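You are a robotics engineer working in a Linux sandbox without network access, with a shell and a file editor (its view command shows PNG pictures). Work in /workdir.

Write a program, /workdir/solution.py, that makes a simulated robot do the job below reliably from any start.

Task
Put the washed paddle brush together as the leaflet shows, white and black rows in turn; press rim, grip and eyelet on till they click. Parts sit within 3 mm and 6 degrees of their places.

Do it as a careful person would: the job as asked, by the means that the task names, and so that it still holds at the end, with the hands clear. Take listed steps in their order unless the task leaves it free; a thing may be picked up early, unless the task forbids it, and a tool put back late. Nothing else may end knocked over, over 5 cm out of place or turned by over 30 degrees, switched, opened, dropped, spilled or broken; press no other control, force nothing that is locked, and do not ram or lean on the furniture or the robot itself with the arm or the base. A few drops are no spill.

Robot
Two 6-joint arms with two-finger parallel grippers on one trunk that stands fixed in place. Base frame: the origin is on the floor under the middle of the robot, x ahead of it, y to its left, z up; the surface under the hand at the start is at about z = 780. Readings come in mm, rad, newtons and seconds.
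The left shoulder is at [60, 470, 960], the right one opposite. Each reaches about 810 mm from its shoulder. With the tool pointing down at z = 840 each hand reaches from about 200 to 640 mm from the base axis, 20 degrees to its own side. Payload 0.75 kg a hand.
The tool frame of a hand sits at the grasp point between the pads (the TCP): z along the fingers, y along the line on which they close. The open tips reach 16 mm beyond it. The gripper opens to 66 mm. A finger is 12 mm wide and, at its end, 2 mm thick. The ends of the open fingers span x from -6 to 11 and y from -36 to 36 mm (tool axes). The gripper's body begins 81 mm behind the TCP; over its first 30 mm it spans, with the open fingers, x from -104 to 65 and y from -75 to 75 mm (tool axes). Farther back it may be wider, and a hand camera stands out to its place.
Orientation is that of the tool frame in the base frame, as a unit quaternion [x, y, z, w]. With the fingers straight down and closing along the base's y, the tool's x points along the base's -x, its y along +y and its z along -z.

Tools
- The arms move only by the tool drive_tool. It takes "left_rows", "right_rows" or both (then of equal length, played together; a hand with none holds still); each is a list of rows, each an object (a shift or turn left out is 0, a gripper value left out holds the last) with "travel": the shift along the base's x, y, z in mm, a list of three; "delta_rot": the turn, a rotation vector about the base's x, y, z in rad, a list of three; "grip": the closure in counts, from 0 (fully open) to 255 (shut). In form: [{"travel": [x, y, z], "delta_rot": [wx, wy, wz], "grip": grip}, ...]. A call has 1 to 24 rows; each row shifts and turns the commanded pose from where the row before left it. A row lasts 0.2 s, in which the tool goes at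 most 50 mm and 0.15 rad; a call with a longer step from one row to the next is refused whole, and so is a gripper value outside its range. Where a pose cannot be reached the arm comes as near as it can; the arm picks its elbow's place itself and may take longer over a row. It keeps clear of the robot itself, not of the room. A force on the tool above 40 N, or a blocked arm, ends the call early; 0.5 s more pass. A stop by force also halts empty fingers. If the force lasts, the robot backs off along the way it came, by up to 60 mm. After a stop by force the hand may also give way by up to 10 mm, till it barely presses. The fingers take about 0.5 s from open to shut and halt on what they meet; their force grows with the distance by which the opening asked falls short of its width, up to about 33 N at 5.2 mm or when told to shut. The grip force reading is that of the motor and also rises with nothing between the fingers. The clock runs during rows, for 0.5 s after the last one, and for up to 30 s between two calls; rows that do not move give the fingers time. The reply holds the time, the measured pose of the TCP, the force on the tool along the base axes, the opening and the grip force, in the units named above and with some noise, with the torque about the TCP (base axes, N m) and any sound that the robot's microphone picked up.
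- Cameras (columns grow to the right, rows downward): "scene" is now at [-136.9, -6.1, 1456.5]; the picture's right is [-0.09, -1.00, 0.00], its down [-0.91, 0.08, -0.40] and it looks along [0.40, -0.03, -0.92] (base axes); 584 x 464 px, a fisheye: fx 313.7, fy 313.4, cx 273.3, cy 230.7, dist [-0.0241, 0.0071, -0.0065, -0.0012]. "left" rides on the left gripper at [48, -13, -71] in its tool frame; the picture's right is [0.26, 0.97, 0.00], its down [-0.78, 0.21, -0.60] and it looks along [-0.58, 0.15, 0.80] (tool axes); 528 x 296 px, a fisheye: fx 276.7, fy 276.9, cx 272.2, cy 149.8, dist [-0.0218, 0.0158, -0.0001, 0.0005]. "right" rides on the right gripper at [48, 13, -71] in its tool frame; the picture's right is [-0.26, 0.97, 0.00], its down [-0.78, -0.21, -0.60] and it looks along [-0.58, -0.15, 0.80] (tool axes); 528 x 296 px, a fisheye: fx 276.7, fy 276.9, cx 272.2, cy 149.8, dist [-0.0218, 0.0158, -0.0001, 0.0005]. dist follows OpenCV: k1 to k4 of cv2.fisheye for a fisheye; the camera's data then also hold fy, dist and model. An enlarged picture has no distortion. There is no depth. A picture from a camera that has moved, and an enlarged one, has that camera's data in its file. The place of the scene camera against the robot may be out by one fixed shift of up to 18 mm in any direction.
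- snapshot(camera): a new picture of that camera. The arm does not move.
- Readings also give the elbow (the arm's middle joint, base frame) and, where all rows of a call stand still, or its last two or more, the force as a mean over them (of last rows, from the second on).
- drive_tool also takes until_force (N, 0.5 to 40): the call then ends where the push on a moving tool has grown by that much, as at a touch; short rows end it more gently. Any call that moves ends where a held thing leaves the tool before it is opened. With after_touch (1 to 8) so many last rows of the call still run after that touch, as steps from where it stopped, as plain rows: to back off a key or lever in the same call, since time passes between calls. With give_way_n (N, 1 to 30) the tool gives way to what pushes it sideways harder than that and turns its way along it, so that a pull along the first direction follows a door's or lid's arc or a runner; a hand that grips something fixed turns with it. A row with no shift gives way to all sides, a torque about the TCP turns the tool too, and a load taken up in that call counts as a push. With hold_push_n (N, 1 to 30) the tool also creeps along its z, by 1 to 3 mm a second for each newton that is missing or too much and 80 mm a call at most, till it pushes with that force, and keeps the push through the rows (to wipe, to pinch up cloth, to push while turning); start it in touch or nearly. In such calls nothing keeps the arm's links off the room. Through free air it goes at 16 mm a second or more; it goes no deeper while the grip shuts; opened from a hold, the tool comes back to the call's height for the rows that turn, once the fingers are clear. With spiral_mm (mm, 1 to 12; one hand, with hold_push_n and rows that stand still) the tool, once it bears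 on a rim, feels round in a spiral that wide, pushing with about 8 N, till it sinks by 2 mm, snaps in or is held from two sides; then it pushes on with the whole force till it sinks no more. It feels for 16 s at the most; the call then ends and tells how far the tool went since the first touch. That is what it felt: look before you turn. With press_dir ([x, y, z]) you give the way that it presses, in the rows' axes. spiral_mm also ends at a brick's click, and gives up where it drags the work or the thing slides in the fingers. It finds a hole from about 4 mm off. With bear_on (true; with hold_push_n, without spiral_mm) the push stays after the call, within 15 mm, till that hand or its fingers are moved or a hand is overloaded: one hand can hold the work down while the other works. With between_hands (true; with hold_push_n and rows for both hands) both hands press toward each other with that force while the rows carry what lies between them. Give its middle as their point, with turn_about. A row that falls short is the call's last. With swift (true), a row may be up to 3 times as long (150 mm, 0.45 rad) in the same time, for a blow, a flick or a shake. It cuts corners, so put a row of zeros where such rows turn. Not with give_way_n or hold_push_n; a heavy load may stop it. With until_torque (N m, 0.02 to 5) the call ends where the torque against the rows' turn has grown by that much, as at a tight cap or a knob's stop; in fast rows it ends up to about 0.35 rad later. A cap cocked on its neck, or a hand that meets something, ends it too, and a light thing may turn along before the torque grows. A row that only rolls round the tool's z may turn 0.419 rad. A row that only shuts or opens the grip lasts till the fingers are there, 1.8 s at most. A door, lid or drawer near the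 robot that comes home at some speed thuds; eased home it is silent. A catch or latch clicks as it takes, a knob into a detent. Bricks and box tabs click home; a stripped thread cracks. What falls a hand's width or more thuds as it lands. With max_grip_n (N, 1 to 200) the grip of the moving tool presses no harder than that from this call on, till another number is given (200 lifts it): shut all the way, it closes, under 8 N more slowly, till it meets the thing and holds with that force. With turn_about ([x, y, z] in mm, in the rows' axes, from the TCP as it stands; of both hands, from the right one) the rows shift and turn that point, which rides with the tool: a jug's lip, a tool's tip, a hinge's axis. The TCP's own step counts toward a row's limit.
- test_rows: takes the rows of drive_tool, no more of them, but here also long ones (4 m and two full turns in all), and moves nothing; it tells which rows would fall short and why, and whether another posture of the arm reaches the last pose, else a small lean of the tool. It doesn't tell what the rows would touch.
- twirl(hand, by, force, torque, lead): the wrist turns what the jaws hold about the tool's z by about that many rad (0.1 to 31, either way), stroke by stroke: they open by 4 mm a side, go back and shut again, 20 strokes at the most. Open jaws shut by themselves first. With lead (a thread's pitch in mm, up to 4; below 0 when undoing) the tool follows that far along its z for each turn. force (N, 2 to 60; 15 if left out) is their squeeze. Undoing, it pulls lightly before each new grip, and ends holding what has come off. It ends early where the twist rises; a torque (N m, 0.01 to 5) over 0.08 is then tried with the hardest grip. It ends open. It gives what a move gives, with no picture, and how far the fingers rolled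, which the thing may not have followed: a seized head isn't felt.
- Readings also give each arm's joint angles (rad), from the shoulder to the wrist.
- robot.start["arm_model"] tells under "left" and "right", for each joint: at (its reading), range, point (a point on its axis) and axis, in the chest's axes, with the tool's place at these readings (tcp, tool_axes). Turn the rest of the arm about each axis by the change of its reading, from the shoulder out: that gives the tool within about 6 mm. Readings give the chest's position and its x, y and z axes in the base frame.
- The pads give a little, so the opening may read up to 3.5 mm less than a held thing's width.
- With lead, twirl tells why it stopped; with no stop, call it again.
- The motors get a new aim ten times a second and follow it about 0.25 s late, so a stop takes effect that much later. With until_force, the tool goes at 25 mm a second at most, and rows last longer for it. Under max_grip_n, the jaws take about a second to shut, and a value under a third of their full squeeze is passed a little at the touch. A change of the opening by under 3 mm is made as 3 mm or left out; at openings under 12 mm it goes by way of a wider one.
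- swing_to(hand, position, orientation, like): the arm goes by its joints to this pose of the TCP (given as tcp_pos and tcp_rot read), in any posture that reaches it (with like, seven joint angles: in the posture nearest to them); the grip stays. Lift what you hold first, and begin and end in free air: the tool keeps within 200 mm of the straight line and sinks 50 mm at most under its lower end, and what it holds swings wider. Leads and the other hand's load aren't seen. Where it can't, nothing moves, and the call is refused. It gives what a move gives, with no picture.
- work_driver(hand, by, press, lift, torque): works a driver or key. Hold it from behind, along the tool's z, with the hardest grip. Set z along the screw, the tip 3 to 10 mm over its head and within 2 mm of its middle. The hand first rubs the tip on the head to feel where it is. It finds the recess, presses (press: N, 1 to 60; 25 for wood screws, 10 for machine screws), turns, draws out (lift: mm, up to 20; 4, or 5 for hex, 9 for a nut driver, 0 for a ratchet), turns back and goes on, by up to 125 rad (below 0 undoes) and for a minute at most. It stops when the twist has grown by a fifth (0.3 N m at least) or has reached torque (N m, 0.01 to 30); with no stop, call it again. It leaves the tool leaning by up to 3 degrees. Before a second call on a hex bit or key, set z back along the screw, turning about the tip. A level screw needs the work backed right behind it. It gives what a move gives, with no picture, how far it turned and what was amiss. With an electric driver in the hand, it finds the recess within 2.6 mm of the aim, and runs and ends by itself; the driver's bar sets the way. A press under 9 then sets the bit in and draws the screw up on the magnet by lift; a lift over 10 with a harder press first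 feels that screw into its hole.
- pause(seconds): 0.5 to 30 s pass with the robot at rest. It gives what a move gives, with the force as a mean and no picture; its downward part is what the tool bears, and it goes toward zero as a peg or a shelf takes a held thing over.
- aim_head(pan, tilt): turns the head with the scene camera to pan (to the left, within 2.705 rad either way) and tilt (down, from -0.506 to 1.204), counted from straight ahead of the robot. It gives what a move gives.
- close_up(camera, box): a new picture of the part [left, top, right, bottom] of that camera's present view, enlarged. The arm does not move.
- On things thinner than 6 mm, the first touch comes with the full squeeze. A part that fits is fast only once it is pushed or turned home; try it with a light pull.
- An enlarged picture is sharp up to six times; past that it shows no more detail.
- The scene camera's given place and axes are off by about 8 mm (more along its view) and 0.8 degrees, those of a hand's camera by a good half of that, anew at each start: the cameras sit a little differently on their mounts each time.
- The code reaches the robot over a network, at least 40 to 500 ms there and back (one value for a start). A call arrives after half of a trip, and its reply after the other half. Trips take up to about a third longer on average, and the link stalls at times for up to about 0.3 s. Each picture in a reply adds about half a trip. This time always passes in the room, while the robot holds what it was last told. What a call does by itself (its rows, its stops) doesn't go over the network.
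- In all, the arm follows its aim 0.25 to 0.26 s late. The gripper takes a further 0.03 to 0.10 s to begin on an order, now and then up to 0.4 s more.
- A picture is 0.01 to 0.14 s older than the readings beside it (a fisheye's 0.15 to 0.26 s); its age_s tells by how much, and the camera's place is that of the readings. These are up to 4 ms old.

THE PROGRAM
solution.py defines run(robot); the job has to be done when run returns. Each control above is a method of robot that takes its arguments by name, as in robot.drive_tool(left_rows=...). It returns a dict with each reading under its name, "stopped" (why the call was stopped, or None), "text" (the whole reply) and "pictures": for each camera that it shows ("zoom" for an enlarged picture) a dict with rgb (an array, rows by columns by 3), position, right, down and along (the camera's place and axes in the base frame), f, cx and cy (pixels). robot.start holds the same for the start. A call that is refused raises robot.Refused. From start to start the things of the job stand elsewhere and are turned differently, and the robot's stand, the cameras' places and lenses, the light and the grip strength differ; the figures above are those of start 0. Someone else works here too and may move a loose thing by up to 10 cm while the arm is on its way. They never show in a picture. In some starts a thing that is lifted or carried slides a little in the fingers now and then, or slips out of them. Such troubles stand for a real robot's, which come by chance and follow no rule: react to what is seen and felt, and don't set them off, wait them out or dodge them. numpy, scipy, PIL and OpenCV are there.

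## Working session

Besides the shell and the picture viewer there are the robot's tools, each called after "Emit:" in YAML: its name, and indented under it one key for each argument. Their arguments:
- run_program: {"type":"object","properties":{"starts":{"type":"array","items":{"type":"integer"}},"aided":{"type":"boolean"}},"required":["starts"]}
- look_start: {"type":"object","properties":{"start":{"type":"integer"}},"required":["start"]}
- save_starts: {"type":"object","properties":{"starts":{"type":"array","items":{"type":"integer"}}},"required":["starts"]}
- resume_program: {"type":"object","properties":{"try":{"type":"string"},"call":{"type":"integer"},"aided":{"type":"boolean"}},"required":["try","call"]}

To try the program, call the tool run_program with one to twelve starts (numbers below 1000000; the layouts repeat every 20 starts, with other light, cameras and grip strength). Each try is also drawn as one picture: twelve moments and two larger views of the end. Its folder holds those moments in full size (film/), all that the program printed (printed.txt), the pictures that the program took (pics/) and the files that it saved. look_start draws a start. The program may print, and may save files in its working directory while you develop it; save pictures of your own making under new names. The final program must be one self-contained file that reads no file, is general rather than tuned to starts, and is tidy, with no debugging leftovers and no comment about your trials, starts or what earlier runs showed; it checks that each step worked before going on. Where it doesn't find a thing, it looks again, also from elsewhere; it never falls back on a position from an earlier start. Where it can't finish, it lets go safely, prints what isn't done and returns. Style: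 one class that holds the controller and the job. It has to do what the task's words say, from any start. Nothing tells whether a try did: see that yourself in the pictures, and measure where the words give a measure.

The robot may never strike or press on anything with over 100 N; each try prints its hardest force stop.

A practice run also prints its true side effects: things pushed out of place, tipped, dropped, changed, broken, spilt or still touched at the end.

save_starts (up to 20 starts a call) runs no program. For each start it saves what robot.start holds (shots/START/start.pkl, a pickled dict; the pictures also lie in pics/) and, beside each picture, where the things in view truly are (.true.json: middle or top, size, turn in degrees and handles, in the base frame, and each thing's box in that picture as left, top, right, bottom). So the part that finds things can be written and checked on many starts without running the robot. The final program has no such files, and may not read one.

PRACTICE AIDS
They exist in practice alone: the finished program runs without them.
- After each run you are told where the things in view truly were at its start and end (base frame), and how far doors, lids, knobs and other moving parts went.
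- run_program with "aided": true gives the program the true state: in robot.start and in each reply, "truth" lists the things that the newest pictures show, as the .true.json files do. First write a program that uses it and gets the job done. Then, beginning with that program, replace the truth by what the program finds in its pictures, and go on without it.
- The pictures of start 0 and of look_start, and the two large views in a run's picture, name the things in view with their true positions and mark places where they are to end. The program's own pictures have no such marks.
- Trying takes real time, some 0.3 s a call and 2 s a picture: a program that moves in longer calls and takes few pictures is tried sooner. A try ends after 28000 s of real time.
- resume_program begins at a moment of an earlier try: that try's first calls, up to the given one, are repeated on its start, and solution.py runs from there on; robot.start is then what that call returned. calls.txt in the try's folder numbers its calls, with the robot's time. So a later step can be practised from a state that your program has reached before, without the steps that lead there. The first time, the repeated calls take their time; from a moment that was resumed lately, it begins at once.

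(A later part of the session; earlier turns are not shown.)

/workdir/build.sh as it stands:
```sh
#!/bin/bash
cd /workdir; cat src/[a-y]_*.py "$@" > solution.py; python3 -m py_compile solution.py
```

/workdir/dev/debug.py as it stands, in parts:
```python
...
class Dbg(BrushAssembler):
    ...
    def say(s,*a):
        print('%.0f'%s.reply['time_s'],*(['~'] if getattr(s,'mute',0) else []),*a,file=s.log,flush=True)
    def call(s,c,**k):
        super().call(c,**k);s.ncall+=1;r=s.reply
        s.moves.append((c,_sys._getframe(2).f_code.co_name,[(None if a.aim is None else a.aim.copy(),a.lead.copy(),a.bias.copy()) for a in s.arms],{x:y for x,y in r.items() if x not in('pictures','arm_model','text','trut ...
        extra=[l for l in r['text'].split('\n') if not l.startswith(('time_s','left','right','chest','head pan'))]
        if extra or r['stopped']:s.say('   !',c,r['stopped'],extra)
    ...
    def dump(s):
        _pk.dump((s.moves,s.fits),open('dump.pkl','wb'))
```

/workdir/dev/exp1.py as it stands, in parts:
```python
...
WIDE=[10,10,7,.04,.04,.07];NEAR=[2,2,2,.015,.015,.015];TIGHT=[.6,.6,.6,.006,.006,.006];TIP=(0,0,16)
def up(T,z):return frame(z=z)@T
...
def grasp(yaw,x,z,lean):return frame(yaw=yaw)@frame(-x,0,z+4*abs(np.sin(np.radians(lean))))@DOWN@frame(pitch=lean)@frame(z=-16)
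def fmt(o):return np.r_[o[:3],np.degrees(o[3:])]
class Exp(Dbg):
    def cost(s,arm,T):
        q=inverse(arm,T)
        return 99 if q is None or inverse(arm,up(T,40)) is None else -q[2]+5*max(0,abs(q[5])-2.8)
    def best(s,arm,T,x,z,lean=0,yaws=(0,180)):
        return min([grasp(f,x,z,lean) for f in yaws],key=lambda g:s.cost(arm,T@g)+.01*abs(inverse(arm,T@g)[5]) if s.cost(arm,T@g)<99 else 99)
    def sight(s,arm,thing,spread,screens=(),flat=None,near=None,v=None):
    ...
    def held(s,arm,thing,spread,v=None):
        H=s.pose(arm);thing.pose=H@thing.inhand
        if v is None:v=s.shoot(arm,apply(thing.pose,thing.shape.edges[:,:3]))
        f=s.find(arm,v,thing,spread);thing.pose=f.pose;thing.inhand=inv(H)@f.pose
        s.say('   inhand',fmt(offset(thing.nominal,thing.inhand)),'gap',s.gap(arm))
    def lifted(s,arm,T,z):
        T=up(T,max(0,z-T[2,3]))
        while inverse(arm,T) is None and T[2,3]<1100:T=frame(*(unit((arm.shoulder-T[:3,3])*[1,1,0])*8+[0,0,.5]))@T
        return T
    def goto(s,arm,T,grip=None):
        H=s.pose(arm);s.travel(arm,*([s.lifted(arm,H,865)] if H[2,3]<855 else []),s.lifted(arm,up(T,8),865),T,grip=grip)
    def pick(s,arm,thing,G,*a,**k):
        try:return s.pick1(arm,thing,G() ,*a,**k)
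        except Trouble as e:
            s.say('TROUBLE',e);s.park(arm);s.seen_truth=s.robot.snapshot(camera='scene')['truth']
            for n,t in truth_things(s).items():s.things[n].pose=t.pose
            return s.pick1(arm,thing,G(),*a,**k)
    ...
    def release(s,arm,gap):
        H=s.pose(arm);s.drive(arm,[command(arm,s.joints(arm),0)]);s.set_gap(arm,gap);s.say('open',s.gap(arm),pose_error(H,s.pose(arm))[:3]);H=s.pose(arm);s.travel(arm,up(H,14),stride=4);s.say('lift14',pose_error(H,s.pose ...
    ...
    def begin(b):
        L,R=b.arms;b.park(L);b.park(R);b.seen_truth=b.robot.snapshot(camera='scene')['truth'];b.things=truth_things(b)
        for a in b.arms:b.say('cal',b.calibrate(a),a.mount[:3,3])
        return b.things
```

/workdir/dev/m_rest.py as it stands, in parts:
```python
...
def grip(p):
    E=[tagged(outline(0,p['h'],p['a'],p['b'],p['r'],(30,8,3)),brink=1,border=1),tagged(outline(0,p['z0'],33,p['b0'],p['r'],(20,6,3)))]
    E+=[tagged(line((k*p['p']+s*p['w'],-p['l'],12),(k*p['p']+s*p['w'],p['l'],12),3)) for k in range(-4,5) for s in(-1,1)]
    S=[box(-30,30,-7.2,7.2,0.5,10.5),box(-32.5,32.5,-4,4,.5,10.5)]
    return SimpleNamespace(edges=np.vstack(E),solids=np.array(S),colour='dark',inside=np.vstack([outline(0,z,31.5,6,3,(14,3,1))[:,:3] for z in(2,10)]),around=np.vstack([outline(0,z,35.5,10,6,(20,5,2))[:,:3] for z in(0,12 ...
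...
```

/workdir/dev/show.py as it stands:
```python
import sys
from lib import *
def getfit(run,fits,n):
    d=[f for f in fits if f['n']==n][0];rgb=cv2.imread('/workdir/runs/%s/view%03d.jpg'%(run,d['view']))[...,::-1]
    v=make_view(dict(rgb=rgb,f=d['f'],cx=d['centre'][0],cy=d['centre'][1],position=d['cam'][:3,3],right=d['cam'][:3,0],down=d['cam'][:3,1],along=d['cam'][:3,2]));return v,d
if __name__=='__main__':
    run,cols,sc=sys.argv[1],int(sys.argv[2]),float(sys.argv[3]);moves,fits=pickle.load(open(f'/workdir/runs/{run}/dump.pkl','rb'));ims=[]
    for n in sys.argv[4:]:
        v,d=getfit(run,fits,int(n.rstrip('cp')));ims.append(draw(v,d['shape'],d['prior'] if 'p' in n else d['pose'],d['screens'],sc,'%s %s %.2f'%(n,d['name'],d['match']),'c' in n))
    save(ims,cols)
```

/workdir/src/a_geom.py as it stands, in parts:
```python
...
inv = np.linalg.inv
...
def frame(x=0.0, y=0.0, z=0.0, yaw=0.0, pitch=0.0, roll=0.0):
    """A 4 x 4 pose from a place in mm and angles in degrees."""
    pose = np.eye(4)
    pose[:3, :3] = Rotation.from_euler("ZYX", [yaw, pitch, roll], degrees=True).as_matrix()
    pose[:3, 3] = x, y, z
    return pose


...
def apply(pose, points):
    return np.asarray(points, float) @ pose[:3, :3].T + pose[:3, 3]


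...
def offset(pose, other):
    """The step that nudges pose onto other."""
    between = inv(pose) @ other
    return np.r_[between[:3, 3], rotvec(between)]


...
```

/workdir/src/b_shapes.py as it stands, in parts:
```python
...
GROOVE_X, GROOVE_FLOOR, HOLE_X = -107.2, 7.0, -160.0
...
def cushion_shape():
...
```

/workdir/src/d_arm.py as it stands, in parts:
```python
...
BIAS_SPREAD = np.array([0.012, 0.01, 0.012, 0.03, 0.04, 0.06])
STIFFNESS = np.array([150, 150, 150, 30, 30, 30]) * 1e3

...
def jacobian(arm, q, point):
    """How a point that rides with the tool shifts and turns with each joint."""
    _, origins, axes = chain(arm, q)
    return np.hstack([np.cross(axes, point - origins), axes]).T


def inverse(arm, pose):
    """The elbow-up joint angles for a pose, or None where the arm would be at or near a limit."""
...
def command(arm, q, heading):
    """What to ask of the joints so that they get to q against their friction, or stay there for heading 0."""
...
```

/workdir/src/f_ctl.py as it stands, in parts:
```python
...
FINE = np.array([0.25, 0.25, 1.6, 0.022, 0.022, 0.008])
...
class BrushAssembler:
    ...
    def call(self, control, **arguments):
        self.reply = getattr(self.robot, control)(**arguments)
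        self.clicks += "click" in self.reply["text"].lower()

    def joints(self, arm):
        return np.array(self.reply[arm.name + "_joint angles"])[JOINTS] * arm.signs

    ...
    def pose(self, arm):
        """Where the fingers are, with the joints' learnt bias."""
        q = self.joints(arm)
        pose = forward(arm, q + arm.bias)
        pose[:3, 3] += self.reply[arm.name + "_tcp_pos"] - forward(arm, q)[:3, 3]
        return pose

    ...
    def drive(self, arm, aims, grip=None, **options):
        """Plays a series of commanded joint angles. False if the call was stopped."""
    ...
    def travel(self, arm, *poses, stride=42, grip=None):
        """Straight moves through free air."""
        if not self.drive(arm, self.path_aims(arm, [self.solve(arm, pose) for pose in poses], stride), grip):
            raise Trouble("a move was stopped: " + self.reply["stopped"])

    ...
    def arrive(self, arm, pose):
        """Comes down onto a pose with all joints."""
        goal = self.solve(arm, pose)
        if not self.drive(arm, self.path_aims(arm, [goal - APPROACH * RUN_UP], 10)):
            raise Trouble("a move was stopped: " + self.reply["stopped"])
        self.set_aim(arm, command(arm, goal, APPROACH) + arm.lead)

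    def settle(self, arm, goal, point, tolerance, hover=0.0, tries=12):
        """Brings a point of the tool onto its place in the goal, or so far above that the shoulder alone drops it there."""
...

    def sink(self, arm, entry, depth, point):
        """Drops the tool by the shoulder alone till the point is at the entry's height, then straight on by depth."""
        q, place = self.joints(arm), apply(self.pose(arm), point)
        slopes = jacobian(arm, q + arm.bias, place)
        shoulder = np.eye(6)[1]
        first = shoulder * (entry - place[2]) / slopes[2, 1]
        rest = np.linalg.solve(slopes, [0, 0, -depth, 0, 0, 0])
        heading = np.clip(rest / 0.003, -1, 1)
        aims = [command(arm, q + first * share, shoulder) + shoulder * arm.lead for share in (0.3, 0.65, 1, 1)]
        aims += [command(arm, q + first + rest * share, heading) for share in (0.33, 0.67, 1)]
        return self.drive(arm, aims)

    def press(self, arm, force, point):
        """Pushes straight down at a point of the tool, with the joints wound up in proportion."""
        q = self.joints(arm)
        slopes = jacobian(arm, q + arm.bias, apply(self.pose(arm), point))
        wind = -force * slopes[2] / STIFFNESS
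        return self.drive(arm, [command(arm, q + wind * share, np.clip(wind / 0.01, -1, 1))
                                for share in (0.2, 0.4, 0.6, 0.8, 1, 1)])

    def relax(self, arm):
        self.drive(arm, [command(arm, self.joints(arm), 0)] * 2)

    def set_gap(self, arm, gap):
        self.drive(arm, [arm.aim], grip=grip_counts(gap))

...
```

View /workdir/start0/pics/000_scene.png

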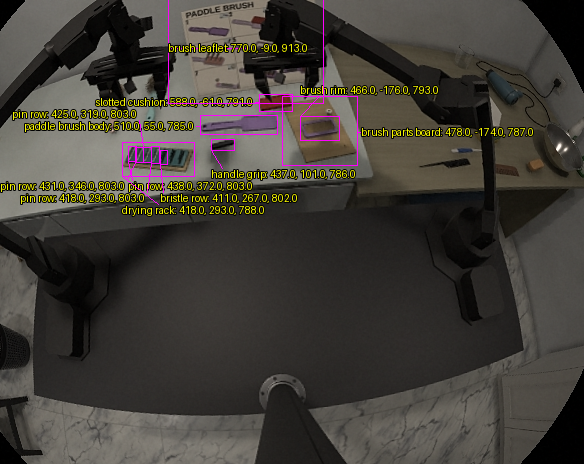

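```bash
cd /workdir; python3 - <<'E'
import re
s=open('src/f_ctl.py').read()
a=s.index('    def sink(');b=s.index('    def press(')
s=s[:a]+'''    def sink(self, arm, height, point):
        """Lowers a point of the tool to a height by the shoulder alone, which only presses lightly if it is blocked."""
        q, place = self.joints(arm), apply(self.pose(arm), point)
        shoulder, elbow = np.eye(6)[1:3]
        step = shoulder * (height - place[2]) / jacobian(arm, q + arm.bias, place)[2, 1]
        self.drive(arm, [command(arm, q + step * share, shoulder + brace * elbow) + shoulder * arm.lead
                         for share, brace in ((0.2, 0), (0.4, 0), (0.6, 0), (0.8, 0.4), (1, 0.7), (1, 0.7))])

'''+s[b:]
open('src/f_ctl.py','w').write(s)
E
cat > dev/exp4.py <<'E'
def ins(s,arm,thing,ref,loc,depth,flat,screens=(),near=None,h0=0):
    def goal(h):return up(ref.pose@loc,depth+h)@inv(thing.inhand)
    def look(sp,flat=None,both=True):
        thing.pose=s.pose(arm)@thing.inhand;v=s.sight(arm,ref,sp,[thing,*screens],flat,near if flat is None else None)
        if both:s.held(arm,thing,TIGHT,v)
    def off():return offset(ref.pose@loc,s.pose(arm)@thing.inhand)
    s.say('INSERT',thing.name);V=goal(35)
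    if thing.name in('cushion','rim'):V=max([V@frame(y=y) for y in(70,-70)],key=lambda T:-s.cost(arm,T))
    s.goto(arm,s.lifted(arm,V,0));look(WIDE,flat,False);pt=thing.inhand[:3,3]
    s.travel(arm,goal(20),stride=12);look(NEAR,None,False)
    s.arrive(arm,goal(5));look(NEAR)
    for k in range(3):
        aimed=lambda:up(ref.pose@loc,depth-.5)@inv(thing.inhand)
        s.settle(arm,aimed(),pt,FINE*[2,2,1,1,1,1.5],3.5);look(NEAR if k else TIGHT)
        s.settle(arm,aimed(),pt,FINE*[1.3,1.3,1,1,1,1],3.5);before=ref.pose;h=off()
        s.sink(arm,(ref.pose@loc)[2,3]-1.5,pt);o=off();F=s.reply[arm.name+'_ft_force']
        look(NEAR);s.say('CYCLE hover',h[:3],'sunk',o[:3],'F',F,'seen',fmt(off()),'ref moved',offset(before,ref.pose)[:3])
        if thing.name=='cushion':
            if o[2]<2.2:return
        else:
            c=s.clicks
            for f in(8,16,24,32):
                before=ref.pose;s.press(arm,f,pt);o=off();F=s.reply[arm.name+'_ft_force'];s.relax(arm)
                look(NEAR);s.say('PRESS',f,o[:3],'F',F,'seen',fmt(off()),'ref moved',offset(before,ref.pose)[:3],s.clicks)
                if s.clicks>c:return
                if f==8 and o[2]>depth*.8:break
            else:return
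        s.travel(arm,up(s.pose(arm),depth+6-o[2]),stride=4);s.arrive(arm,goal(4))
def run(robot):
    b=Exp(robot);L,R=b.arms
    try:
        T=b.begin();body,cu,rim,grip,eye=[T[n] for n in('body','cushion','rim','grip','eyelet')]
        b.pick(R,cu,lambda:b.best(R,cu.pose,15,4.5,0),66,780);G=cu.G
        loc=min([frame(z=4,yaw=f) for f in(0,180)],key=lambda l:-(l@G)[0,0])
        ins(b,R,cu,body,loc,3,780);b.release(R,66);cu.shape=cushion_shape();cu.pose=body.pose@frame(z=4);b.sight(R,cu,NEAR);b.sight(R,body,NEAR,[cu]);b.say('seat',fmt(offset(body.pose,cu.pose)),'CALLS',b.ncall)
        b.pick(R,rim,lambda:b.best(R,rim.pose,10,3,0),66,788);G=rim.G
        loc=min([frame(z=7,yaw=f) for f in(0,180)],key=lambda l:-(l@G)[0,0])
        ins(b,R,rim,body,loc,7,780,[cu]);b.release(R,66);rim.pose=body.pose@frame(z=7);b.sight(R,rim,NEAR);b.sight(R,body,NEAR,[cu,rim]);b.say('seat',fmt(offset(body.pose,rim.pose)),'CALLS',b.ncall)
        b.pick(R,eye,lambda:b.best(R,eye.pose,0,11,10,range(0,360,30)),40,None);G=eye.G
        loc=min([frame(HOLE_X,0,1,f) for f in range(0,360,20)],key=lambda l:b.cost(R,body.pose@l@G)+abs((l@G)[0,0]+1)*.5)
        ins(b,R,eye,body,loc,10,780,[rim],near=90);b.release(R,34);eye.pose=body.pose@loc;b.sight(R,eye,NEAR);b.sight(R,body,NEAR,[eye,rim]);b.say('seat',fmt(offset(body.pose,eye.pose)),'CALLS',b.ncall)
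        b.pick(R,grip,lambda:b.best(R,grip.pose,0,5.5,10),36,780);G=grip.G
        loc=min([frame(GROOVE_X,0,7,f) for f in(0,180)],key=lambda l:b.cost(R,body.pose@l@G))
        ins(b,R,grip,body,loc,4,780,[rim,eye],near=90);b.release(R,34);grip.pose=body.pose@loc;b.sight(R,grip,NEAR);b.sight(R,body,NEAR,[grip,eye,rim]);b.say('seat',fmt(offset(body.pose,grip.pose)),'CALLS',b.ncall)
    except Exception: b.say(_tb.format_exc());print(_tb.format_exc()[-300:])
    b.dump()
E
./build.sh dev/debug.py dev/exp1.py dev/exp4.py
```

```text
(no output)
```

Emit:
run_program:
  starts: [3]
  aided: true

```text
start 3: the program ran to its end; ended at 127 s after 117 calls; force stops 2, the hardest at 50 N; side effects: pb eye is still touched; picture: runs/016_start3/film.png
truly, at the start (base frame, mm): paddle brush body middle [405.0, 46.0, 785.0], turned -103.0 degrees; pin row middle [335.0, 377.0, 803.0], turned -91.0 degrees; bristle row middle [332.0, 269.0, 802.0], turned -91.0 degrees; pin row middle [334.0, 350.0, 803.0], turned -91.0 degrees; bristle row middle [331.0, 242.0, 802.0], turned -91.0 degrees; pin row middle [333.0, 323.0, 803.0], turned -91.0 degrees; bristle row middle [331.0, 215.0, 802.0], turned -91.0 degrees; pin row middle [333.0, 296.0, 803.0], turned -91.0 degrees; slotted cushion middle [307.0, -20.0, 785.0], turned 73.0 degrees; brush rim middle [368.0, -185.0, 793.0], turned -90.0 degrees; handle grip middle [228.0, -252.0, 786.0], turned -34.0 degrees; hanging eyelet middle [283.0, -113.0, 796.0], turned -145.0 degrees; drying rack middle [333.0, 296.0, 788.0], turned -91.0 degrees; hairbrush middle [574.0, 340.0, 796.0], turned 1.0 degrees; hair clump middle [646.0, 342.0, 814.0]; hairbrush middle [563.0, 486.0, 796.0], turned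 9.0 degrees
truly, at the end (base frame, mm): paddle brush body middle [404.0, 45.0, 785.0], turned -103.0 degrees; pin row middle [335.0, 377.0, 803.0], turned -91.0 degrees; bristle row middle [332.0, 269.0, 802.0], turned -91.0 degrees; pin row middle [334.0, 350.0, 803.0], turned -91.0 degrees; bristle row middle [331.0, 242.0, 802.0], turned -91.0 degrees; pin row middle [333.0, 323.0, 803.0], turned -91.0 degrees; bristle row middle [331.0, 215.0, 802.0], turned -91.0 degrees; pin row middle [333.0, 296.0, 803.0], turned -91.0 degrees; slotted cushion middle [390.0, -14.0, 789.0], turned 77.0 degrees; brush rim middle [391.0, -14.0, 792.0], turned -103.0 degrees; handle grip middle [228.0, -252.0, 786.0], turned -34.0 degrees; hanging eyelet middle [379.0, 67.0, 838.0], turned -104.0 degrees; drying rack middle [333.0, 296.0, 788.0], turned -91.0 degrees; brush parts board middle [380.0, -185.0, 787.0], turned -90.0 degrees; brush leaflet middle [641.0, 13.0, 913.0], turned -86.0 degrees; hairbrush middle [574.0, 340.0, 796.0], turned 1.0 degrees
if not self.drive(arm, self.path_aims(arm, [self.solve(arm, pose) for pose in poses], stride), grip):
                                                ~~~~~~~~~~^^^^^^^^^^^
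  File "solution.py", line 666, in solve
    raise Trouble("a pose is out of reach")
<run_path>.Trouble: a pose is out of reach
```

```bash
cd /workdir; grep -v '~' runs/016_start3/log.txt | grep -v '^[0-9]*    \(bias\|inhand\)' | cut -c1-190 | head -90
```

```text
4 cal True [ 42.72 -10.53 -71.28]
4 cal True [ 41.18   8.93 -75.09]
4 PICK cushion
8  fit 1 r cushion m 0.79 sh 0.88 sp 10.0 [-2.82 -6.65 -0.3  -0.47  2.37 -1.54]
10  fit 2 r cushion m 0.75 sh 0.87 sp 2.0 [ 0.08  0.1   0.26 -0.05 -0.14  0.15]
16    settle 2 [ 0.19 -0.25 -0.47 -0.15 -0.19 -0.05] lead [ 0. -0.  0.  0.  0. -2.]
16  fit 3 r cushion m 0.74 sh 0.87 sp 0.6 [ 0.18 -0.09  0.14 -0.02  0.07 -0.05]
18 closed 47.9 31.1 [-0.39  0.1  -0.39]
19 lift10 [-0.14 -0.18  9.38]
21  fit 4 r cushion m 0.74 sh 0.83 sp 1.5 [-0.17  0.38  0.82 -0.46  0.38  0.02]
21 INSERT cushion
23  fit 5 r body m 0.77 sh 0.64 sp 10.0 [-9.13  3.16 -0.36  0.23  0.23 -0.1 ]
26  fit 6 r body m 0.74 sh 0.43 sp 2.0 [-0.93 -0.08  0.25  0.02 -0.02 -0.19]
28  fit 7 r body m 0.78 sh 0.51 sp 2.0 [-0.03  0.53 -0.1  -0.03  0.03 -0.06]
28  fit 8 r cushion m 0.81 sh 0.83 sp 0.6 [-0.08 -0.03  0.04  0.04 -0.01 -0.  ]
32    settle 2 [ 0.25 -0.04 -3.54 -0.05 -0.41 -0.04] lead [ 0. -0.  0. -0.  0. -3.]
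32  fit 9 r body m 0.77 sh 0.54 sp 0.6 [-0.39 -1.17  0.28  0.01  0.    0.07]
32  fit 10 r cushion m 0.79 sh 0.83 sp 0.6 [ 0.02  0.03  0.02  0.05  0.03 -0.01]
39    settle 4 [-0.12 -0.18 -3.92 -0.17 -0.71 -0.05] lead [ 0. -0.  0.  0. -2. -3.]
41  fit 11 r body m 0.77 sh 0.57 sp 2.0 [-0.25  0.42  0.02 -0.11  0.03  0.02]
41  fit 12 r cushion m 0.76 sh 0.84 sp 0.6 [ 0.03 -0.02 -0.08 -0.04  0.16  0.04]
41 CYCLE hover [ 1.27 -0.54  6.42] sunk [-0.32  0.35  1.74] F [-2.6, -4.1, 7.7] seen [-0.54  0.76  1.64  0.63  0.29  0.19] ref moved [-0.25  0.42  0.02]
44 open 66.0 [0.2 0.2 0.3]
45 lift14 [ 0.27 -0.19 12.71]
47  fit 13 r cushion m 0.73 sh 0.85 sp 2.0 [-0.49  0.16  1.    0.17 -0.31  0.23]
47  fit 14 r body m 0.81 sh 0.58 sp 2.0 [-0.75  0.61 -0.78 -0.03  0.09  0.24]
47 seat [ 0.25 -0.46  5.77  0.2  -0.41 -0.01] CALLS 47
47 PICK rim
50  fit 15 r rim m 0.84 sh 0.84 sp 10.0 [-6.77  4.61 -0.54  0.27 -0.34 -0.19]
52  fit 16 r rim m 0.85 sh 0.73 sp 2.0 [-0.23  0.31  0.37 -0.2  -0.13 -0.06]
54    settle 0 [-0.66 -0.17  0.15 -0.   -0.11  0.1 ] lead [ 0. -0.  0.  0. -2. -3.]
54  fit 17 r rim m 0.90 sh 0.75 sp 0.6 [-0.03  0.    0.16 -0.12  0.23  0.07]
56 closed 57.1 30.9 [ 0.12 -0.21 -0.89]
58 lift10 [ 0.22 -0.14 10.36]
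59  fit 18 r rim m 0.85 sh 0.70 sp 1.5 [-0.1   0.79  0.63 -0.48 -0.08  0.14]
59 INSERT rim
62  fit 19 r body m 0.82 sh 0.49 sp 10.0 [ 0.93 -0.84 -0.18  0.22  0.03  0.18]
65  fit 20 r body m 0.80 sh 0.35 sp 2.0 [-1.28  0.02  0.38 -0.12  0.38  0.09]
67  fit 21 r body m 0.81 sh 0.40 sp 2.0 [-0.15  0.02 -1.1  -0.23  0.44 -0.22]
67  fit 22 r rim m 0.91 sh 0.69 sp 0.6 [-0.01  0.02 -0.07  0.09  0.   -0.01]
73    settle 3 [ 0.22 -0.16 -3.35  0.64  0.53  0.03] lead [ 0.  0.  0.  1. -2. -4.]
73  fit 23 r body m 0.77 sh 0.41 sp 0.6 [-0.11 -0.26 -0.08 -0.02  0.    0.17]
73  fit 24 r rim m 0.90 sh 0.68 sp 0.6 [ 0.01 -0.   -0.    0.09  0.01 -0.  ]
73    settle 0 [ 0.02  0.03 -3.42  0.66  0.63  0.21] lead [ 0.  0.  0.  1. -2. -4.]
75  fit 25 r body m 0.83 sh 0.41 sp 2.0 [-1.34 -0.2   0.   -0.07 -0.22 -0.23]
75  fit 26 r rim m 0.89 sh 0.69 sp 0.6 [-0.   -0.01  0.03  0.08 -0.01 -0.  ]
75 CYCLE hover [-1.02  0.32  9.91] sunk [ 0.96 -0.13  3.8 ] F [1.5, 1.6, 8.2] seen [ 2.34  0.05  3.82  0.84 -0.46  0.09] ref moved [-1.34 -0.2   0.  ]
77    ! drive_tool None ['heard: snap']
78  fit 27 r body m 0.83 sh 0.41 sp 2.0 [-0.14 -0.35 -0.37  0.04  0.05 -0.14]
78  fit 28 r rim m 0.88 sh 0.69 sp 0.6 [-0.08  0.    0.26 -0.08  0.1  -0.11]
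78 PRESS 8 [2.91 0.15 2.26] F [0.9, 0.6, 17.6] seen [ 2.78  0.37  3.    0.63 -0.62  0.11] ref moved [-0.14 -0.35 -0.37] 0
81  fit 29 r body m 0.84 sh 0.40 sp 2.0 [ 0.24  0.06 -0.52 -0.04 -0.01 -0.11]
81  fit 30 r rim m 0.87 sh 0.69 sp 0.6 [-0.05 -0.03  0.31 -0.11  0.17 -0.07]
81 PRESS 16 [3.79 0.71 2.55] F [2.2, 5.1, 32.1] seen [ 3.04  0.38  3.18  0.48 -0.65  0.09] ref moved [ 0.24  0.06 -0.52] 0
84    ! drive_tool stopped in row 6 (right hand): the force on the tool passed its limit at 47 N (the readings are from after the stop); the commanded pose is now the measured one ['stops so
85    ! drive_tool None ['stops so far: 1, the hardest at 47 N']
85  fit 31 r body m 0.84 sh 0.38 sp 2.0 [ 0.01 -0.09 -0.08 -0.03  0.15  0.07]
85  fit 32 r rim m 0.87 sh 0.69 sp 0.6 [-0.06 -0.    0.47 -0.09  0.24  0.  ]
85 PRESS 24 [3.84 0.08 2.77] F [-2.1, -3.9, -0.8] seen [ 3.14  0.33  3.37  0.32 -0.82  0.07] ref moved [ 0.01 -0.09 -0.08] 0
86    ! drive_tool stopped in row 5 (right hand): the force on the tool passed its limit at 50 N (the readings are from after the stop); the commanded pose is now the measured one ['stops so
88    ! drive_tool None ['stops so far: 2, the hardest at 50 N']
88  fit 33 r body m 0.83 sh 0.38 sp 2.0 [ 0.54  0.23 -0.27  0.04 -0.03  0.01]
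88  fit 34 r rim m 0.88 sh 0.69 sp 0.6 [-0.02  0.    0.05 -0.09  0.04 -0.  ]
88 PRESS 32 [ 4.26 -0.33  3.24] F [-2.8, -3.5, 0.4] seen [ 3.51  0.27  3.78  0.35 -0.81  0.06] ref moved [ 0.54  0.23 -0.27] 0
89    ! drive_tool None ['stops so far: 2, the hardest at 50 N']
90    ! drive_tool None ['stops so far: 2, the hardest at 50 N']
90 open 66.0 [1.49 1.39 2.54]
92    ! drive_tool None ['stops so far: 2, the hardest at 50 N']
92 lift14 [ 3.34  4.28 25.17]
93    ! drive_tool None ['stops so far: 2, the hardest at 50 N']
93  fit 35 r rim m 0.80 sh 0.64 sp 2.0 [ 2.85  0.04  2.99 -0.2  -0.49  0.27]
93  fit 36 r body m 0.80 sh 0.41 sp 2.0 [ 0.99  0.02 -0.69  0.1  -0.01  0.16]
93 seat [ 1.86  0.04 10.68 -0.3  -0.48  0.11] CALLS 92
93 PICK eyelet
98    ! drive_tool None ['stops so far: 2, the hardest at 50 N']
98  fit 37 r eyelet m 0.80 sh 0.75 sp 10.0 [-0.51 -1.02 -3.51 -0.47  0.96 -0.  ]
101    ! drive_tool None ['stops so far: 2, the hardest at 50 N']
101  fit 38 r eyelet m 0.82 sh 0.75 sp 2.0 [ 0.54  0.57  0.97 -0.04 -0.12  0.  ]
103    ! drive_tool None ['stops so far: 2, the hardest at 50 N']
104    ! swing_to None ['stops so far: 2, the hardest at 50 N']
105    ! swing_to None ['stops so far: 2, the hardest at 50 N']
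105    ! swing_to None ['stops so far: 2, the hardest at 50 N']
106    ! swing_to None ['stops so far: 2, the hardest at 50 N']
107    ! swing_to None ['stops so far: 2, the hardest at 50 N']
108    ! swing_to None ['stops so far: 2, the hardest at 50 N']
109    ! swing_to None ['stops so far: 2, the hardest at 50 N']
110    ! swing_to None ['stops so far: 2, the hardest at 50 N']
110    ! swing_to None ['stops so far: 2, the hardest at 50 N']
111    ! swing_to None ['stops so far: 2, the hardest at 50 N']
112    ! swing_to None ['stops so far: 2, the hardest at 50 N']
```

```bash
cd /workdir; grep -v '~' runs/016_start3/log.txt | grep -v 'stops so far' | awk '$1>=100' | cut -c1-170 | head -30; grep -n 'open\|grip' runs/016_start3/calls.txt | head -5; sed -n '74,80p;88,94p' runs/016_start3/calls.txt | cut -c1-120; cat dev/m_scale.py
```

```text
101  fit 38 r eyelet m 0.82 sh 0.75 sp 2.0 [ 0.54  0.57  0.97 -0.04 -0.12  0.  ]
112    settle 5 [-0.06 -0.31  0.24 -0.13 -0.27 -0.08] lead [-0.  0.  0. -0.  2. -1.]
112  fit 39 r eyelet m 0.83 sh 0.75 sp 0.6 [ 0.19 -0.02  0.89 -0.02  0.01  0.  ]
113 closed 16.5 30.8 [-0.37  0.3   0.02]
115 lift10 [ 0.52  0.72 10.51]
116  fit 40 r eyelet m 0.80 sh 0.65 sp 1.5 [ 0.08 -0.4   0.38 -0.    0.02 -0.  ]
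116    inhand [ 0.47 -0.16  1.52  0.24  0.17 -0.07] gap 16.5
116 INSERT eyelet
127  fit 41 r body m 0.69 sh 0.20 sp 10.0 [14.6  -0.04  4.75 -0.32 -1.48  0.03]
127    bias [-0.08 -0.1   0.02 -1.28 -2.39  1.94]
127 Traceback (most recent call last):
  File "solution.py", line 961, in run
    ins(b,R,eye,body,loc,10,780,[rim],near=90);b.release(R,34);eye.pose=body.pose@loc;b.sight(R,eye,NEAR);b.sight(R,body,NEAR,[eye,rim]);b.say('seat',fmt(offset(body.pose
  File "solution.py", line 930, in ins
    s.travel(arm,goal(20),stride=12);look(NEAR,None,False)
  File "solution.py", line 671, in travel
    if not self.drive(arm, self.path_aims(arm, [self.solve(arm, pose) for pose in poses], stride), grip):
  File "solution.py", line 666, in solve
    raise Trouble("a pose is out of reach")
<run_path>.Trouble: a pose is out of reach
74 74.8 s drive_tool
75 74.9 s close_up
76 76.9 s drive_tool
77 78.0 s drive_tool
78 78.1 s close_up
79 80.2 s drive_tool
80 81.4 s drive_tool
88 88.7 s drive_tool
89 89.7 s drive_tool
90 91.6 s drive_tool
91 93.0 s drive_tool
92 93.2 s close_up
93 93.5 s close_up
94 98.5 s drive_tool
from lib import *
from show import getfit
def pairs(run,ns,sa=None,sb=None):
    moves,fits=pickle.load(open(f'/workdir/runs/{run}/dump.pkl','rb'));out=[]
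    for n,m in ns:
        v,a=getfit(run,fits,n);_,b=getfit(run,fits,m);A=sa or a['shape'];B=sb or b['shape'];Ta,Tb=a['pose'],b['pose'];sp=np.array([8,8,8,.08,.08,.08]);F=a['screens'][:2]
        for k in range(2):
            fb=max((fit_edges(v,B,Tb,Tb,sp,np.vstack([F,moved(Ta,A.solids,-.5)]),d) for d in(.5,1,2)),key=lambda f:f.match);Tb=fb.pose
            fa=max((fit_edges(v,A,Ta,Ta,sp,np.vstack([F,moved(Tb,B.solids,.5)]),d) for d in(.5,1,2)),key=lambda f:f.match);Ta=fa.pose
        o=offset(Ta,Tb);ray=o[:3]-inv(Ta)[:3,3];out.append((o,ray,fa,fb));print(n,'%.2f %.2f | %.2f %.2f'%(fa.match,fa.share,fb.match,fb.share),np.r_[o[:3],np.degrees(o[3:])],ray.round())
    return out
def regress(out):
    A=np.vstack([np.c_[np.eye(3),o[1]] for o in out]);y=np.concatenate([o[0][:3] for o in out]);r=least_squares(lambda x:A@x-y,np.zeros(4),loss='soft_l1',f_scale=.3);print('rel',r.x[:3],'scale %.4f'%r.x[3],'res',r.fun.reshape(-1,3).std(0))
if __name__=='__main__':regress(pairs('015_start3',[(n,n+1) for n in range(32,47,2)]))
```

```bash
cd /workdir; rm -f v/a.png; python3 dev/show.py 016_start3 3 0.8 41 36 14
```

```text
(no output)
```

View /workdir/v/a.png

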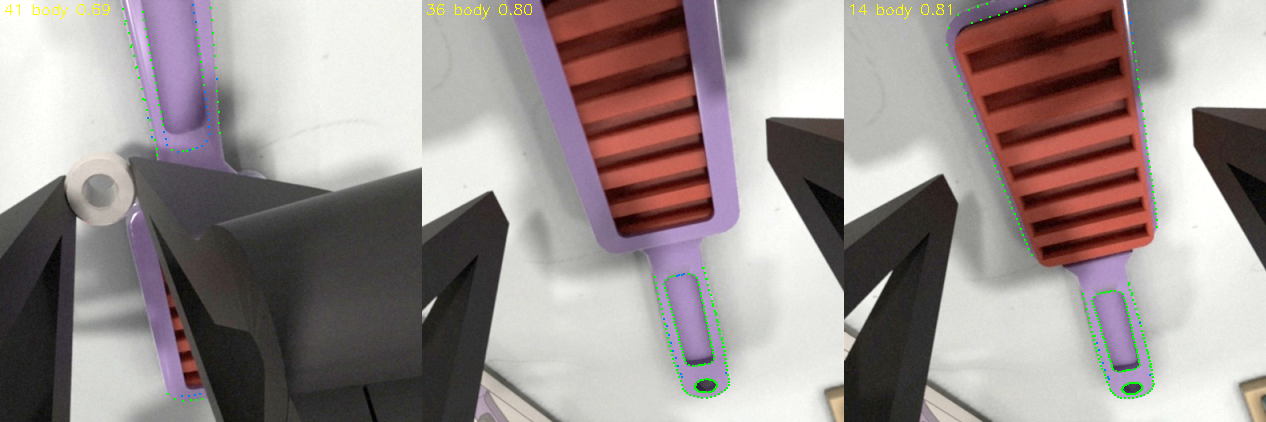

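```bash
cd /workdir; python3 - <<'E'
s=open('src/f_ctl.py').read()
s=s.replace('self.clicks += "click" in self.reply["text"].lower()','self.clicks += any(sound in self.reply["text"].lower() for sound in ("snap", "click"))')
open('src/f_ctl.py','w').write(s)
s=open('src/d_arm.py').read()
s=s.replace('np.array([150, 150, 150, 30, 30, 30]) * 1e3','np.array([270, 270, 270, 55, 55, 55]) * 1e3')
open('src/d_arm.py','w').write(s)
s=open('dev/debug.py').read()
s=s.replace("'chest','head pan')","'chest','head pan','stops so far')")
open('dev/debug.py','w').write(s)
s=open('dev/exp4.py').read()
s=s.replace('for f in(8,16,24,32)','for f in(8,14,20,26,32)')
s=s[:s.index('def run(')]+'''
def orb(s,arm,things,body,x,tag,n):
    s.mute=True
    for k in range(n):
        for lean in((25,0,10)[k%3],0,25,-25):
            T=body.pose@frame(x)@grasp(360/n*k+(0,10)[k%2],(15,0)[k%2],(24,45,30)[k%3],lean)
            if s.cost(arm,T)<99 and abs(inverse(arm,T)[5])<2.9:break
        else:continue
        s.travel(arm,T);s.say('ORBIT',tag,k,lean,s.nfit+1)
        try:
            v=s.sight(arm,body,[3,3,3,.02,.02,.02],things)
            for t in things:t.pose=body.pose@t.loc
        except Trouble as e:s.say(e)
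    s.mute=False
def run(robot):
    b=Exp(robot);L,R=b.arms
    try:
        T=b.begin();body,cu,rim,grip,eye=[T[n] for n in('body','cushion','rim','grip','eyelet')]
        b.goto(R,body.pose@frame(-50)@b.best(R,body.pose@frame(-50),0,60,0,(90,-90)),0);b.sight(R,body,WIDE,flat=780)
        orb(b,R,[],body,0,'empty',8);orb(b,R,[],body,-125,'handle',8)
        b.pick(R,cu,lambda:b.best(R,cu.pose,15,4.5,0),66,788);G=cu.G
        loc=cu.loc=min([frame(z=4,yaw=f) for f in(0,180)],key=lambda l:-(l@G)[0,0])
        ins(b,R,cu,body,loc,3,780);b.release(R,66);cu.shape=cushion_shape();cu.pose=body.pose@frame(z=4);b.sight(R,cu,NEAR);b.sight(R,body,NEAR,[cu]);b.say('seat',fmt(offset(body.pose,cu.pose)),'CALLS',b.ncall)
        orb(b,R,[cu],body,0,'cushion',8)
        b.pick(R,rim,lambda:b.best(R,rim.pose,10,3,0),66,788);G=rim.G
        loc=rim.loc=min([frame(z=7,yaw=f) for f in(0,180)],key=lambda l:-(l@G)[0,0])
        ins(b,R,rim,body,loc,7,780,[cu]);b.release(R,66);rim.pose=body.pose@frame(z=7);b.sight(R,rim,NEAR);b.sight(R,body,NEAR,[cu,rim]);b.say('seat',fmt(offset(body.pose,rim.pose)),'CALLS',b.ncall)
        b.pick(R,grip,lambda:b.best(R,grip.pose,0,5.5,10),36,780);G=grip.G
        loc=grip.loc=min([frame(GROOVE_X,0,7,f) for f in(0,180)],key=lambda l:-(l@G)[0,0])
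        ins(b,R,grip,body,loc,4,780,[rim,cu],near=90);b.release(R,34);grip.pose=body.pose@loc;b.sight(R,grip,NEAR);b.sight(R,body,NEAR,[grip,rim,cu]);b.say('seat',fmt(offset(body.pose,grip.pose)),'CALLS',b.ncall)
        b.pick(R,eye,lambda:b.best(R,eye.pose,0,11,10,range(0,360,30)),40,None);G=eye.G
        loc=eye.loc=min([frame(HOLE_X,0,1,f) for f in range(0,360,20)],key=lambda l:b.cost(R,body.pose@l@G)+abs((l@G)[0,0]+1)*.5)
        ins(b,R,eye,body,loc,10,780,[rim,cu,grip],near=90);b.release(R,34);eye.pose=body.pose@loc;b.sight(R,eye,NEAR);b.sight(R,body,NEAR,[eye,rim,cu,grip]);b.say('seat',fmt(offset(body.pose,eye.pose)),'CALLS',b.ncall)
        b.set_gap(R,66);orb(b,R,[cu,rim,grip,eye],body,0,'full',8);orb(b,R,[cu,rim,grip,eye],body,-125,'fullhandle',8)
    except Exception: b.say(_tb.format_exc());print(_tb.format_exc()[-300:])
    b.dump()
'''
open('dev/exp4.py','w').write(s)
E
./build.sh dev/debug.py dev/exp1.py dev/exp4.py
```

```text
(no output)
```

Emit:
run_program:
  starts: [15]
  aided: true

```text
start 15: the program ran to its end; ended at 391 s after 276 calls; force stops 0; side effects: none; picture: runs/017_start15/film.png
truly, at the start (base frame, mm): paddle brush body middle [387.0, -105.0, 785.0], turned -77.0 degrees; pin row middle [281.0, 215.0, 803.0], turned -76.0 degrees; bristle row middle [307.0, 111.0, 802.0], turned -76.0 degrees; pin row middle [287.0, 189.0, 803.0], turned -76.0 degrees; bristle row middle [313.0, 85.0, 802.0], turned -76.0 degrees; pin row middle [294.0, 163.0, 803.0], turned -76.0 degrees; bristle row middle [320.0, 58.0, 802.0], turned -76.0 degrees; pin row middle [300.0, 137.0, 803.0], turned -76.0 degrees; slotted cushion middle [455.0, -287.0, 793.0], turned 34.0 degrees; brush rim middle [362.0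, -345.0, 793.0], turned -87.0 degrees; handle grip middle [504.0, -421.0, 786.0], turned 3.0 degrees; hanging eyelet middle [239.0, -172.0, 788.0], turned -134.0 degrees; drying rack middle [300.0, 137.0, 788.0], turned -76.0 degrees; brush parts board middle [374.0, -344.0, 787.0], turned -87.0 degrees; hairbrush middle [574.0, 190.0, 796.0], turned 1.0 degrees; brush leaflet middle [646.0, -172.0, 913.0], turned -91.0 degrees
truly, at the end (base frame, mm): paddle brush body middle [390.0, -104.0, 785.0], turned -85.0 degrees; pin row middle [281.0, 215.0, 803.0], turned -76.0 degrees; bristle row middle [307.0, 111.0, 802.0], turned -76.0 degrees; pin row middle [287.0, 189.0, 803.0], turned -76.0 degrees; bristle row middle [313.0, 85.0, 802.0], turned -76.0 degrees; pin row middle [294.0, 163.0, 803.0], turned -76.0 degrees; bristle row middle [320.0, 58.0, 802.0], turned -76.0 degrees; pin row middle [300.0, 137.0, 803.0], turned -76.0 degrees; slotted cushion middle [395.0, -164.0, 789.0], turned 95.0 degrees; brush rim middle [395.0, -169.0, 795.0], turned -84.0 degrees; handle grip middle [386.0, -58.0, 793.0], turned 95.0 degrees; hanging eyelet middle [380.0, -5.0, 790.0], turned -130.0 degrees; drying rack middle [300.0, 137.0, 788.0], turned -76.0 degrees; brush leaflet middle [646.0, -172.0, 913.0], turned -91.0 degrees; brush parts board middle [374.0, -344.0, 787.0], turned -87.0 degrees; hairbrush middle [574.0, 190.0, 796.0], turned 1.0 degrees
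```

```bash
cd /workdir; grep -v '~' runs/017_start15/log.txt | grep -v '^[0-9]*    \(bias\|inhand\)\| fit \|lift\|open' | cut -c1-170 | head -90
```

```text
4 cal True [ 49.08 -14.31 -72.97]
4 cal True [ 46.82  15.36 -76.42]
76 PICK cushion
91    settle 2 [ 0.72 -0.13  0.39 -0.23 -0.35 -0.21] lead [ 0.  0.  0. -1. -2. -1.]
92 closed 48.1 32.7 [ 0.49 -0.08  0.08]
96 INSERT cushion
107    settle 1 [ 0.13  0.14 -2.57  0.05 -0.14  0.24] lead [ 0. -1.  0. -0. -2. -1.]
107    settle 0 [ 0.24  0.19 -2.41  0.09 -0.08  0.07] lead [ 0. -1.  0. -0. -2. -1.]
110 CYCLE hover [ 0.31 -0.52  4.92] sunk [-0.43 -0.05  1.63] F [1.1, 1.6, 5.3] seen [-0.71  0.09  1.18 -0.13  0.18 -0.21] ref moved [-0.03  0.05  0.54]
115 seat [ 0.35 -0.    5.47  0.37 -0.32 -0.07] CALLS 73
153 PICK rim
170    settle 2 [-0.14 -0.77 -0.46 -0.12 -0.15 -0.32] lead [ 0. -1.  0. -1. -1. -1.]
172 closed 57.2 32.4 [-0.13  0.14  0.09]
175 INSERT rim
188    settle 2 [ 0.05 -0.   -4.54 -0.74 -0.03 -0.21] lead [ 0. -0.  0. -0.  0. -2.]
194    settle 3 [-0.07  0.08 -4.01 -0.72  0.12  0.14] lead [ 0. -0.  0. -2.  1.  0.]
196 CYCLE hover [-0.43  1.09 10.54] sunk [ 0.35 -0.98  1.57] F [-0.3, -0.4, 6.6] seen [ 0.92 -1.03  2.68 -0.21  0.83 -0.44] ref moved [-0.53 -0.04 -0.72]
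199 PRESS 8 [ 0.93 -0.83  2.28] F [1.3, 1.4, 11.0] seen [ 2.04 -0.79  3.11 -0.15  1.02 -0.44] ref moved [-0.97  0.09 -0.2 ] 0
203 PRESS 14 [ 2.08 -1.02  2.22] F [2.8, 2.0, 16.0] seen [ 1.42 -0.8   4.38 -0.08  0.53 -0.41] ref moved [ 0.73 -0.32 -1.12] 0
206 PRESS 20 [ 1.36 -1.02  1.97] F [2.8, 3.3, 22.4] seen [ 2.63 -0.94  3.84  0.34  0.52 -0.36] ref moved [-1.15 -0.01 -0.19] 0
209 PRESS 26 [ 2.7  -0.95  2.15] F [1.4, 1.9, 26.9] seen [ 3.35 -0.93  4.19  0.49  0.45 -0.21] ref moved [-0.57 -0.09 -0.54] 0
213 PRESS 32 [ 5.62 -3.61 -2.99] F [3.9, 3.0, 26.8] seen [ 4.81 -0.82  0.31  0.02 -0.45  0.7 ] ref moved [ 1.1  -3.04 -1.88] 0
218 seat [ 4.3  -0.61 11.16 -0.36  2.14  0.22] CALLS 148
218 PICK grip
228    settle 0 [-0.26  0.78  0.04 -0.09 -0.02 -0.36] lead [ 0. -0.  0. -2.  1.  0.]
230 closed 13.9 33.3 [-0.31  0.21  0.01]
234 INSERT grip
245    settle 1 [-0.11  0.13 -2.25 -0.24 -0.33  0.09] lead [ 0. -0.  0. -2.  3.  0.]
253    settle 4 [-0.09  0.32 -3.9  -0.28 -0.5  -0.04] lead [ 0.  1.  0. -2.  3. -0.]
255 CYCLE hover [ 0.6  -0.93  7.4 ] sunk [-0.23  0.27  1.68] F [-0.8, -1.2, 6.4] seen [-0.37  0.54  0.84  0.83 -0.09 -0.03] ref moved [-0.18  0.12  0.42]
258 PRESS 8 [-0.07  0.54 -0.45] F [1.6, 3.2, 15.3] seen [ 0.07  0.32  0.34  0.78  0.07 -0.3 ] ref moved [ 0.28 -0.22  0.21] 0
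262 PRESS 14 [ 0.29 -0.06 -1.13] F [-2.2, -2.6, 18.8] seen [ 0.22 -0.07  0.38  0.53  0.   -0.17] ref moved [-0.18  0.57 -0.24] 0
264    ! drive_tool None ['heard: snap']
265 PRESS 20 [ 0.53 -0.02 -1.7 ] F [-1.2, -3.4, 23.0] seen [ 0.13  0.23 -1.04  0.41 -0.12 -0.07] ref moved [-0.24 -0.32 -0.13] 1
271 seat [-106.26   -0.57    8.65   -0.84    0.79 -179.74] CALLS 194
271 PICK eyelet
285    settle 0 [-0.07 -0.36 -0.12 -0.07  0.17 -0.07] lead [ 0.  1.  0. -2.  3. -0.]
286 closed 16.1 33.2 [-0.23  0.14 -0.  ]
290 INSERT eyelet
300    settle 1 [-0.14  0.15 -1.77 -0.22 -0.45  0.03] lead [ 0.  0.  0. -1.  4. -0.]
304    settle 2 [-0.    0.38 -2.79 -0.19 -0.49  0.11] lead [ 0.  1.  0. -1.  5. -0.]
306 CYCLE hover [-0.57  0.33 12.28] sunk [2.28 0.05 0.99] F [-0.9, 0.0, 6.0] seen [ 1.15  0.15  0.98 -0.57 -0.71 -0.34] ref moved [ 0.82 -0.28 -0.03]
310 PRESS 8 [1.06 0.08 0.69] F [1.0, 1.6, 12.9] seen [ 1.12  0.18  1.05 -0.59 -0.6  -0.34] ref moved [ 0.04 -0.09  0.1 ] 1
313 PRESS 14 [0.98 0.14 0.38] F [4.5, 5.1, 17.5] seen [ 1.16  0.2   1.06 -0.4  -0.57 -0.02] ref moved [ 0.15 -0.13  0.17] 1
317 PRESS 20 [ 1.2   0.24 -0.12] F [4.2, 5.9, 22.9] seen [ 1.15  0.21  1.2  -0.27 -0.69  0.59] ref moved [ 0.53  0.2  -0.11] 1
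320 PRESS 26 [ 0.56 -0.18 -0.29] F [5.7, 9.5, 30.8] seen [ 0.8  -0.17  0.92 -0.21 -0.46  1.07] ref moved [0.04 0.28 0.17] 1
324 PRESS 32 [ 1.53 -0.65 -0.84] F [5.9, 9.7, 34.6] seen [ 0.71  0.04  0.87 -0.13 -0.53  1.45] ref moved [ 0.15 -0.12 -0.08] 1
330 seat [-159.01   -0.52   -1.25   -0.08   -0.33  -38.13] CALLS 243
```

```bash
cd /workdir; awk '$1>=172 && $1<=219' runs/017_start15/log.txt | grep 'fit\|inhand' | cut -c1-110; awk '$1>=286 && $1<=330' runs/017_start15/log.txt | grep 'inhand' | cut -c1-110
```

```text
175  fit 43 r rim m 0.84 sh 0.77 sp 1.5 [ 0.25  0.17 -0.25 -0.04  0.17  0.2 ]
175    inhand [ 0.94  0.27 -0.34  0.12  0.08 -0.14] gap 57.2
178  fit 44 r body m 0.70 sh 0.47 sp 10.0 [-10.3    0.38   3.97  -0.98   0.86  -0.32]
181  fit 45 r body m 0.69 sh 0.53 sp 2.0 [-1.62  1.   -1.26 -0.18 -1.19 -0.62]
184  fit 46 r body m 0.67 sh 0.52 sp 2.0 [-1.24  0.93 -0.04 -0.1  -0.28  0.41]
184  fit 47 r rim m 0.93 sh 0.76 sp 0.6 [ 0.02  0.03  0.    0.03 -0.04  0.01]
184    inhand [ 0.96  0.3  -0.34  0.15  0.03 -0.13] gap 57.2
188  fit 48 r body m 0.66 sh 0.53 sp 0.6 [-0.24  0.34  0.16 -0.03 -0.01 -0.03]
188  fit 49 r rim m 0.93 sh 0.76 sp 0.6 [-0.01 -0.01  0.01  0.01 -0.01  0.01]
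188    inhand [ 0.96  0.29 -0.33  0.15  0.02 -0.12] gap 57.2
196  fit 50 r body m 0.72 sh 0.45 sp 2.0 [-0.53 -0.04 -0.72  0.11 -0.12  0.17]
196  fit 51 r rim m 0.89 sh 0.77 sp 0.6 [ 0.02 -0.1   0.39 -0.04  0.32 -0.14]
196    inhand [ 0.98  0.19  0.06  0.12  0.34 -0.26] gap 57.2
199  fit 52 r body m 0.73 sh 0.45 sp 2.0 [-0.97  0.09 -0.2   0.07 -0.04  0.05]
199  fit 53 r rim m 0.89 sh 0.77 sp 0.6 [-0.   -0.01  0.05 -0.02  0.17 -0.01]
199    inhand [ 0.97  0.18  0.11  0.09  0.51 -0.27] gap 57.2
203  fit 54 r body m 0.74 sh 0.45 sp 2.0 [ 0.73 -0.32 -1.12  0.    0.61  0.11]
203  fit 55 r rim m 0.90 sh 0.77 sp 0.6 [-0.01 -0.    0.05 -0.    0.12 -0.  ]
203    inhand [ 0.96  0.18  0.16  0.09  0.63 -0.27] gap 57.2
206  fit 56 r body m 0.76 sh 0.45 sp 2.0 [-1.15 -0.01 -0.19 -0.01 -0.13 -0.16]
206  fit 57 r rim m 0.87 sh 0.76 sp 0.6 [ 0.02  0.05  0.58  0.17 -0.08 -0.02]
206    inhand [ 0.99  0.22  0.74  0.26  0.55 -0.3 ] gap 57.2
209  fit 58 r body m 0.76 sh 0.45 sp 2.0 [-0.57 -0.09 -0.54  0.1   0.08  0.13]
209  fit 59 r rim m 0.88 sh 0.76 sp 0.6 [ 0.01  0.01  0.11  0.1   0.03 -0.02]
209    inhand [ 1.    0.23  0.85  0.36  0.58 -0.32] gap 57.2
213  fit 60 r body m 0.84 sh 0.37 sp 2.0 [ 1.1  -3.04 -1.88  0.12  0.52 -0.29]
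213  fit 61 r rim m 0.66 sh 0.77 sp 0.6 [ 0.16 -0.19  0.39  0.01  0.23  0.36]
213    inhand [1.16 0.04 1.24 0.37 0.81 0.05] gap 57.2
218  fit 62 r rim m 0.73 sh 0.79 sp 2.0 [ 4.38  0.16  3.79 -0.39  2.37  0.16]
218  fit 63 r body m 0.80 sh 0.42 sp 2.0 [ 0.04  0.76 -0.35 -0.04  0.23 -0.06]
290    inhand [ 0.9   0.05  0.62 -0.01  0.   -0.07] gap 16.1
298    inhand [ 0.89  0.01  0.55 -0.02  0.02 -0.07] gap 16.1
300    inhand [ 0.89  0.03  0.51 -0.03  0.04 -0.07] gap 16.1
306    inhand [ 0.92  0.03  0.44 -0.03  0.07 -0.07] gap 16.1
310    inhand [ 0.91  0.02  0.41 -0.04  0.08 -0.07] gap 16.1
313    inhand [ 0.93  0.03  0.39 -0.04  0.1  -0.07] gap 16.1
317    inhand [ 0.91  0.01  0.43 -0.05  0.12 -0.07] gap 16.1
320    inhand [ 0.9   0.02  0.4  -0.05  0.14 -0.07] gap 16.1
324    inhand [ 0.91  0.01  0.41 -0.05  0.15 -0.07] gap 16.1
```

```bash
cd /workdir; rm -f v/a.png; python3 dev/show.py 017_start15 3 0.8 48 50 58 60 62 94
```

```text
(no output)
```

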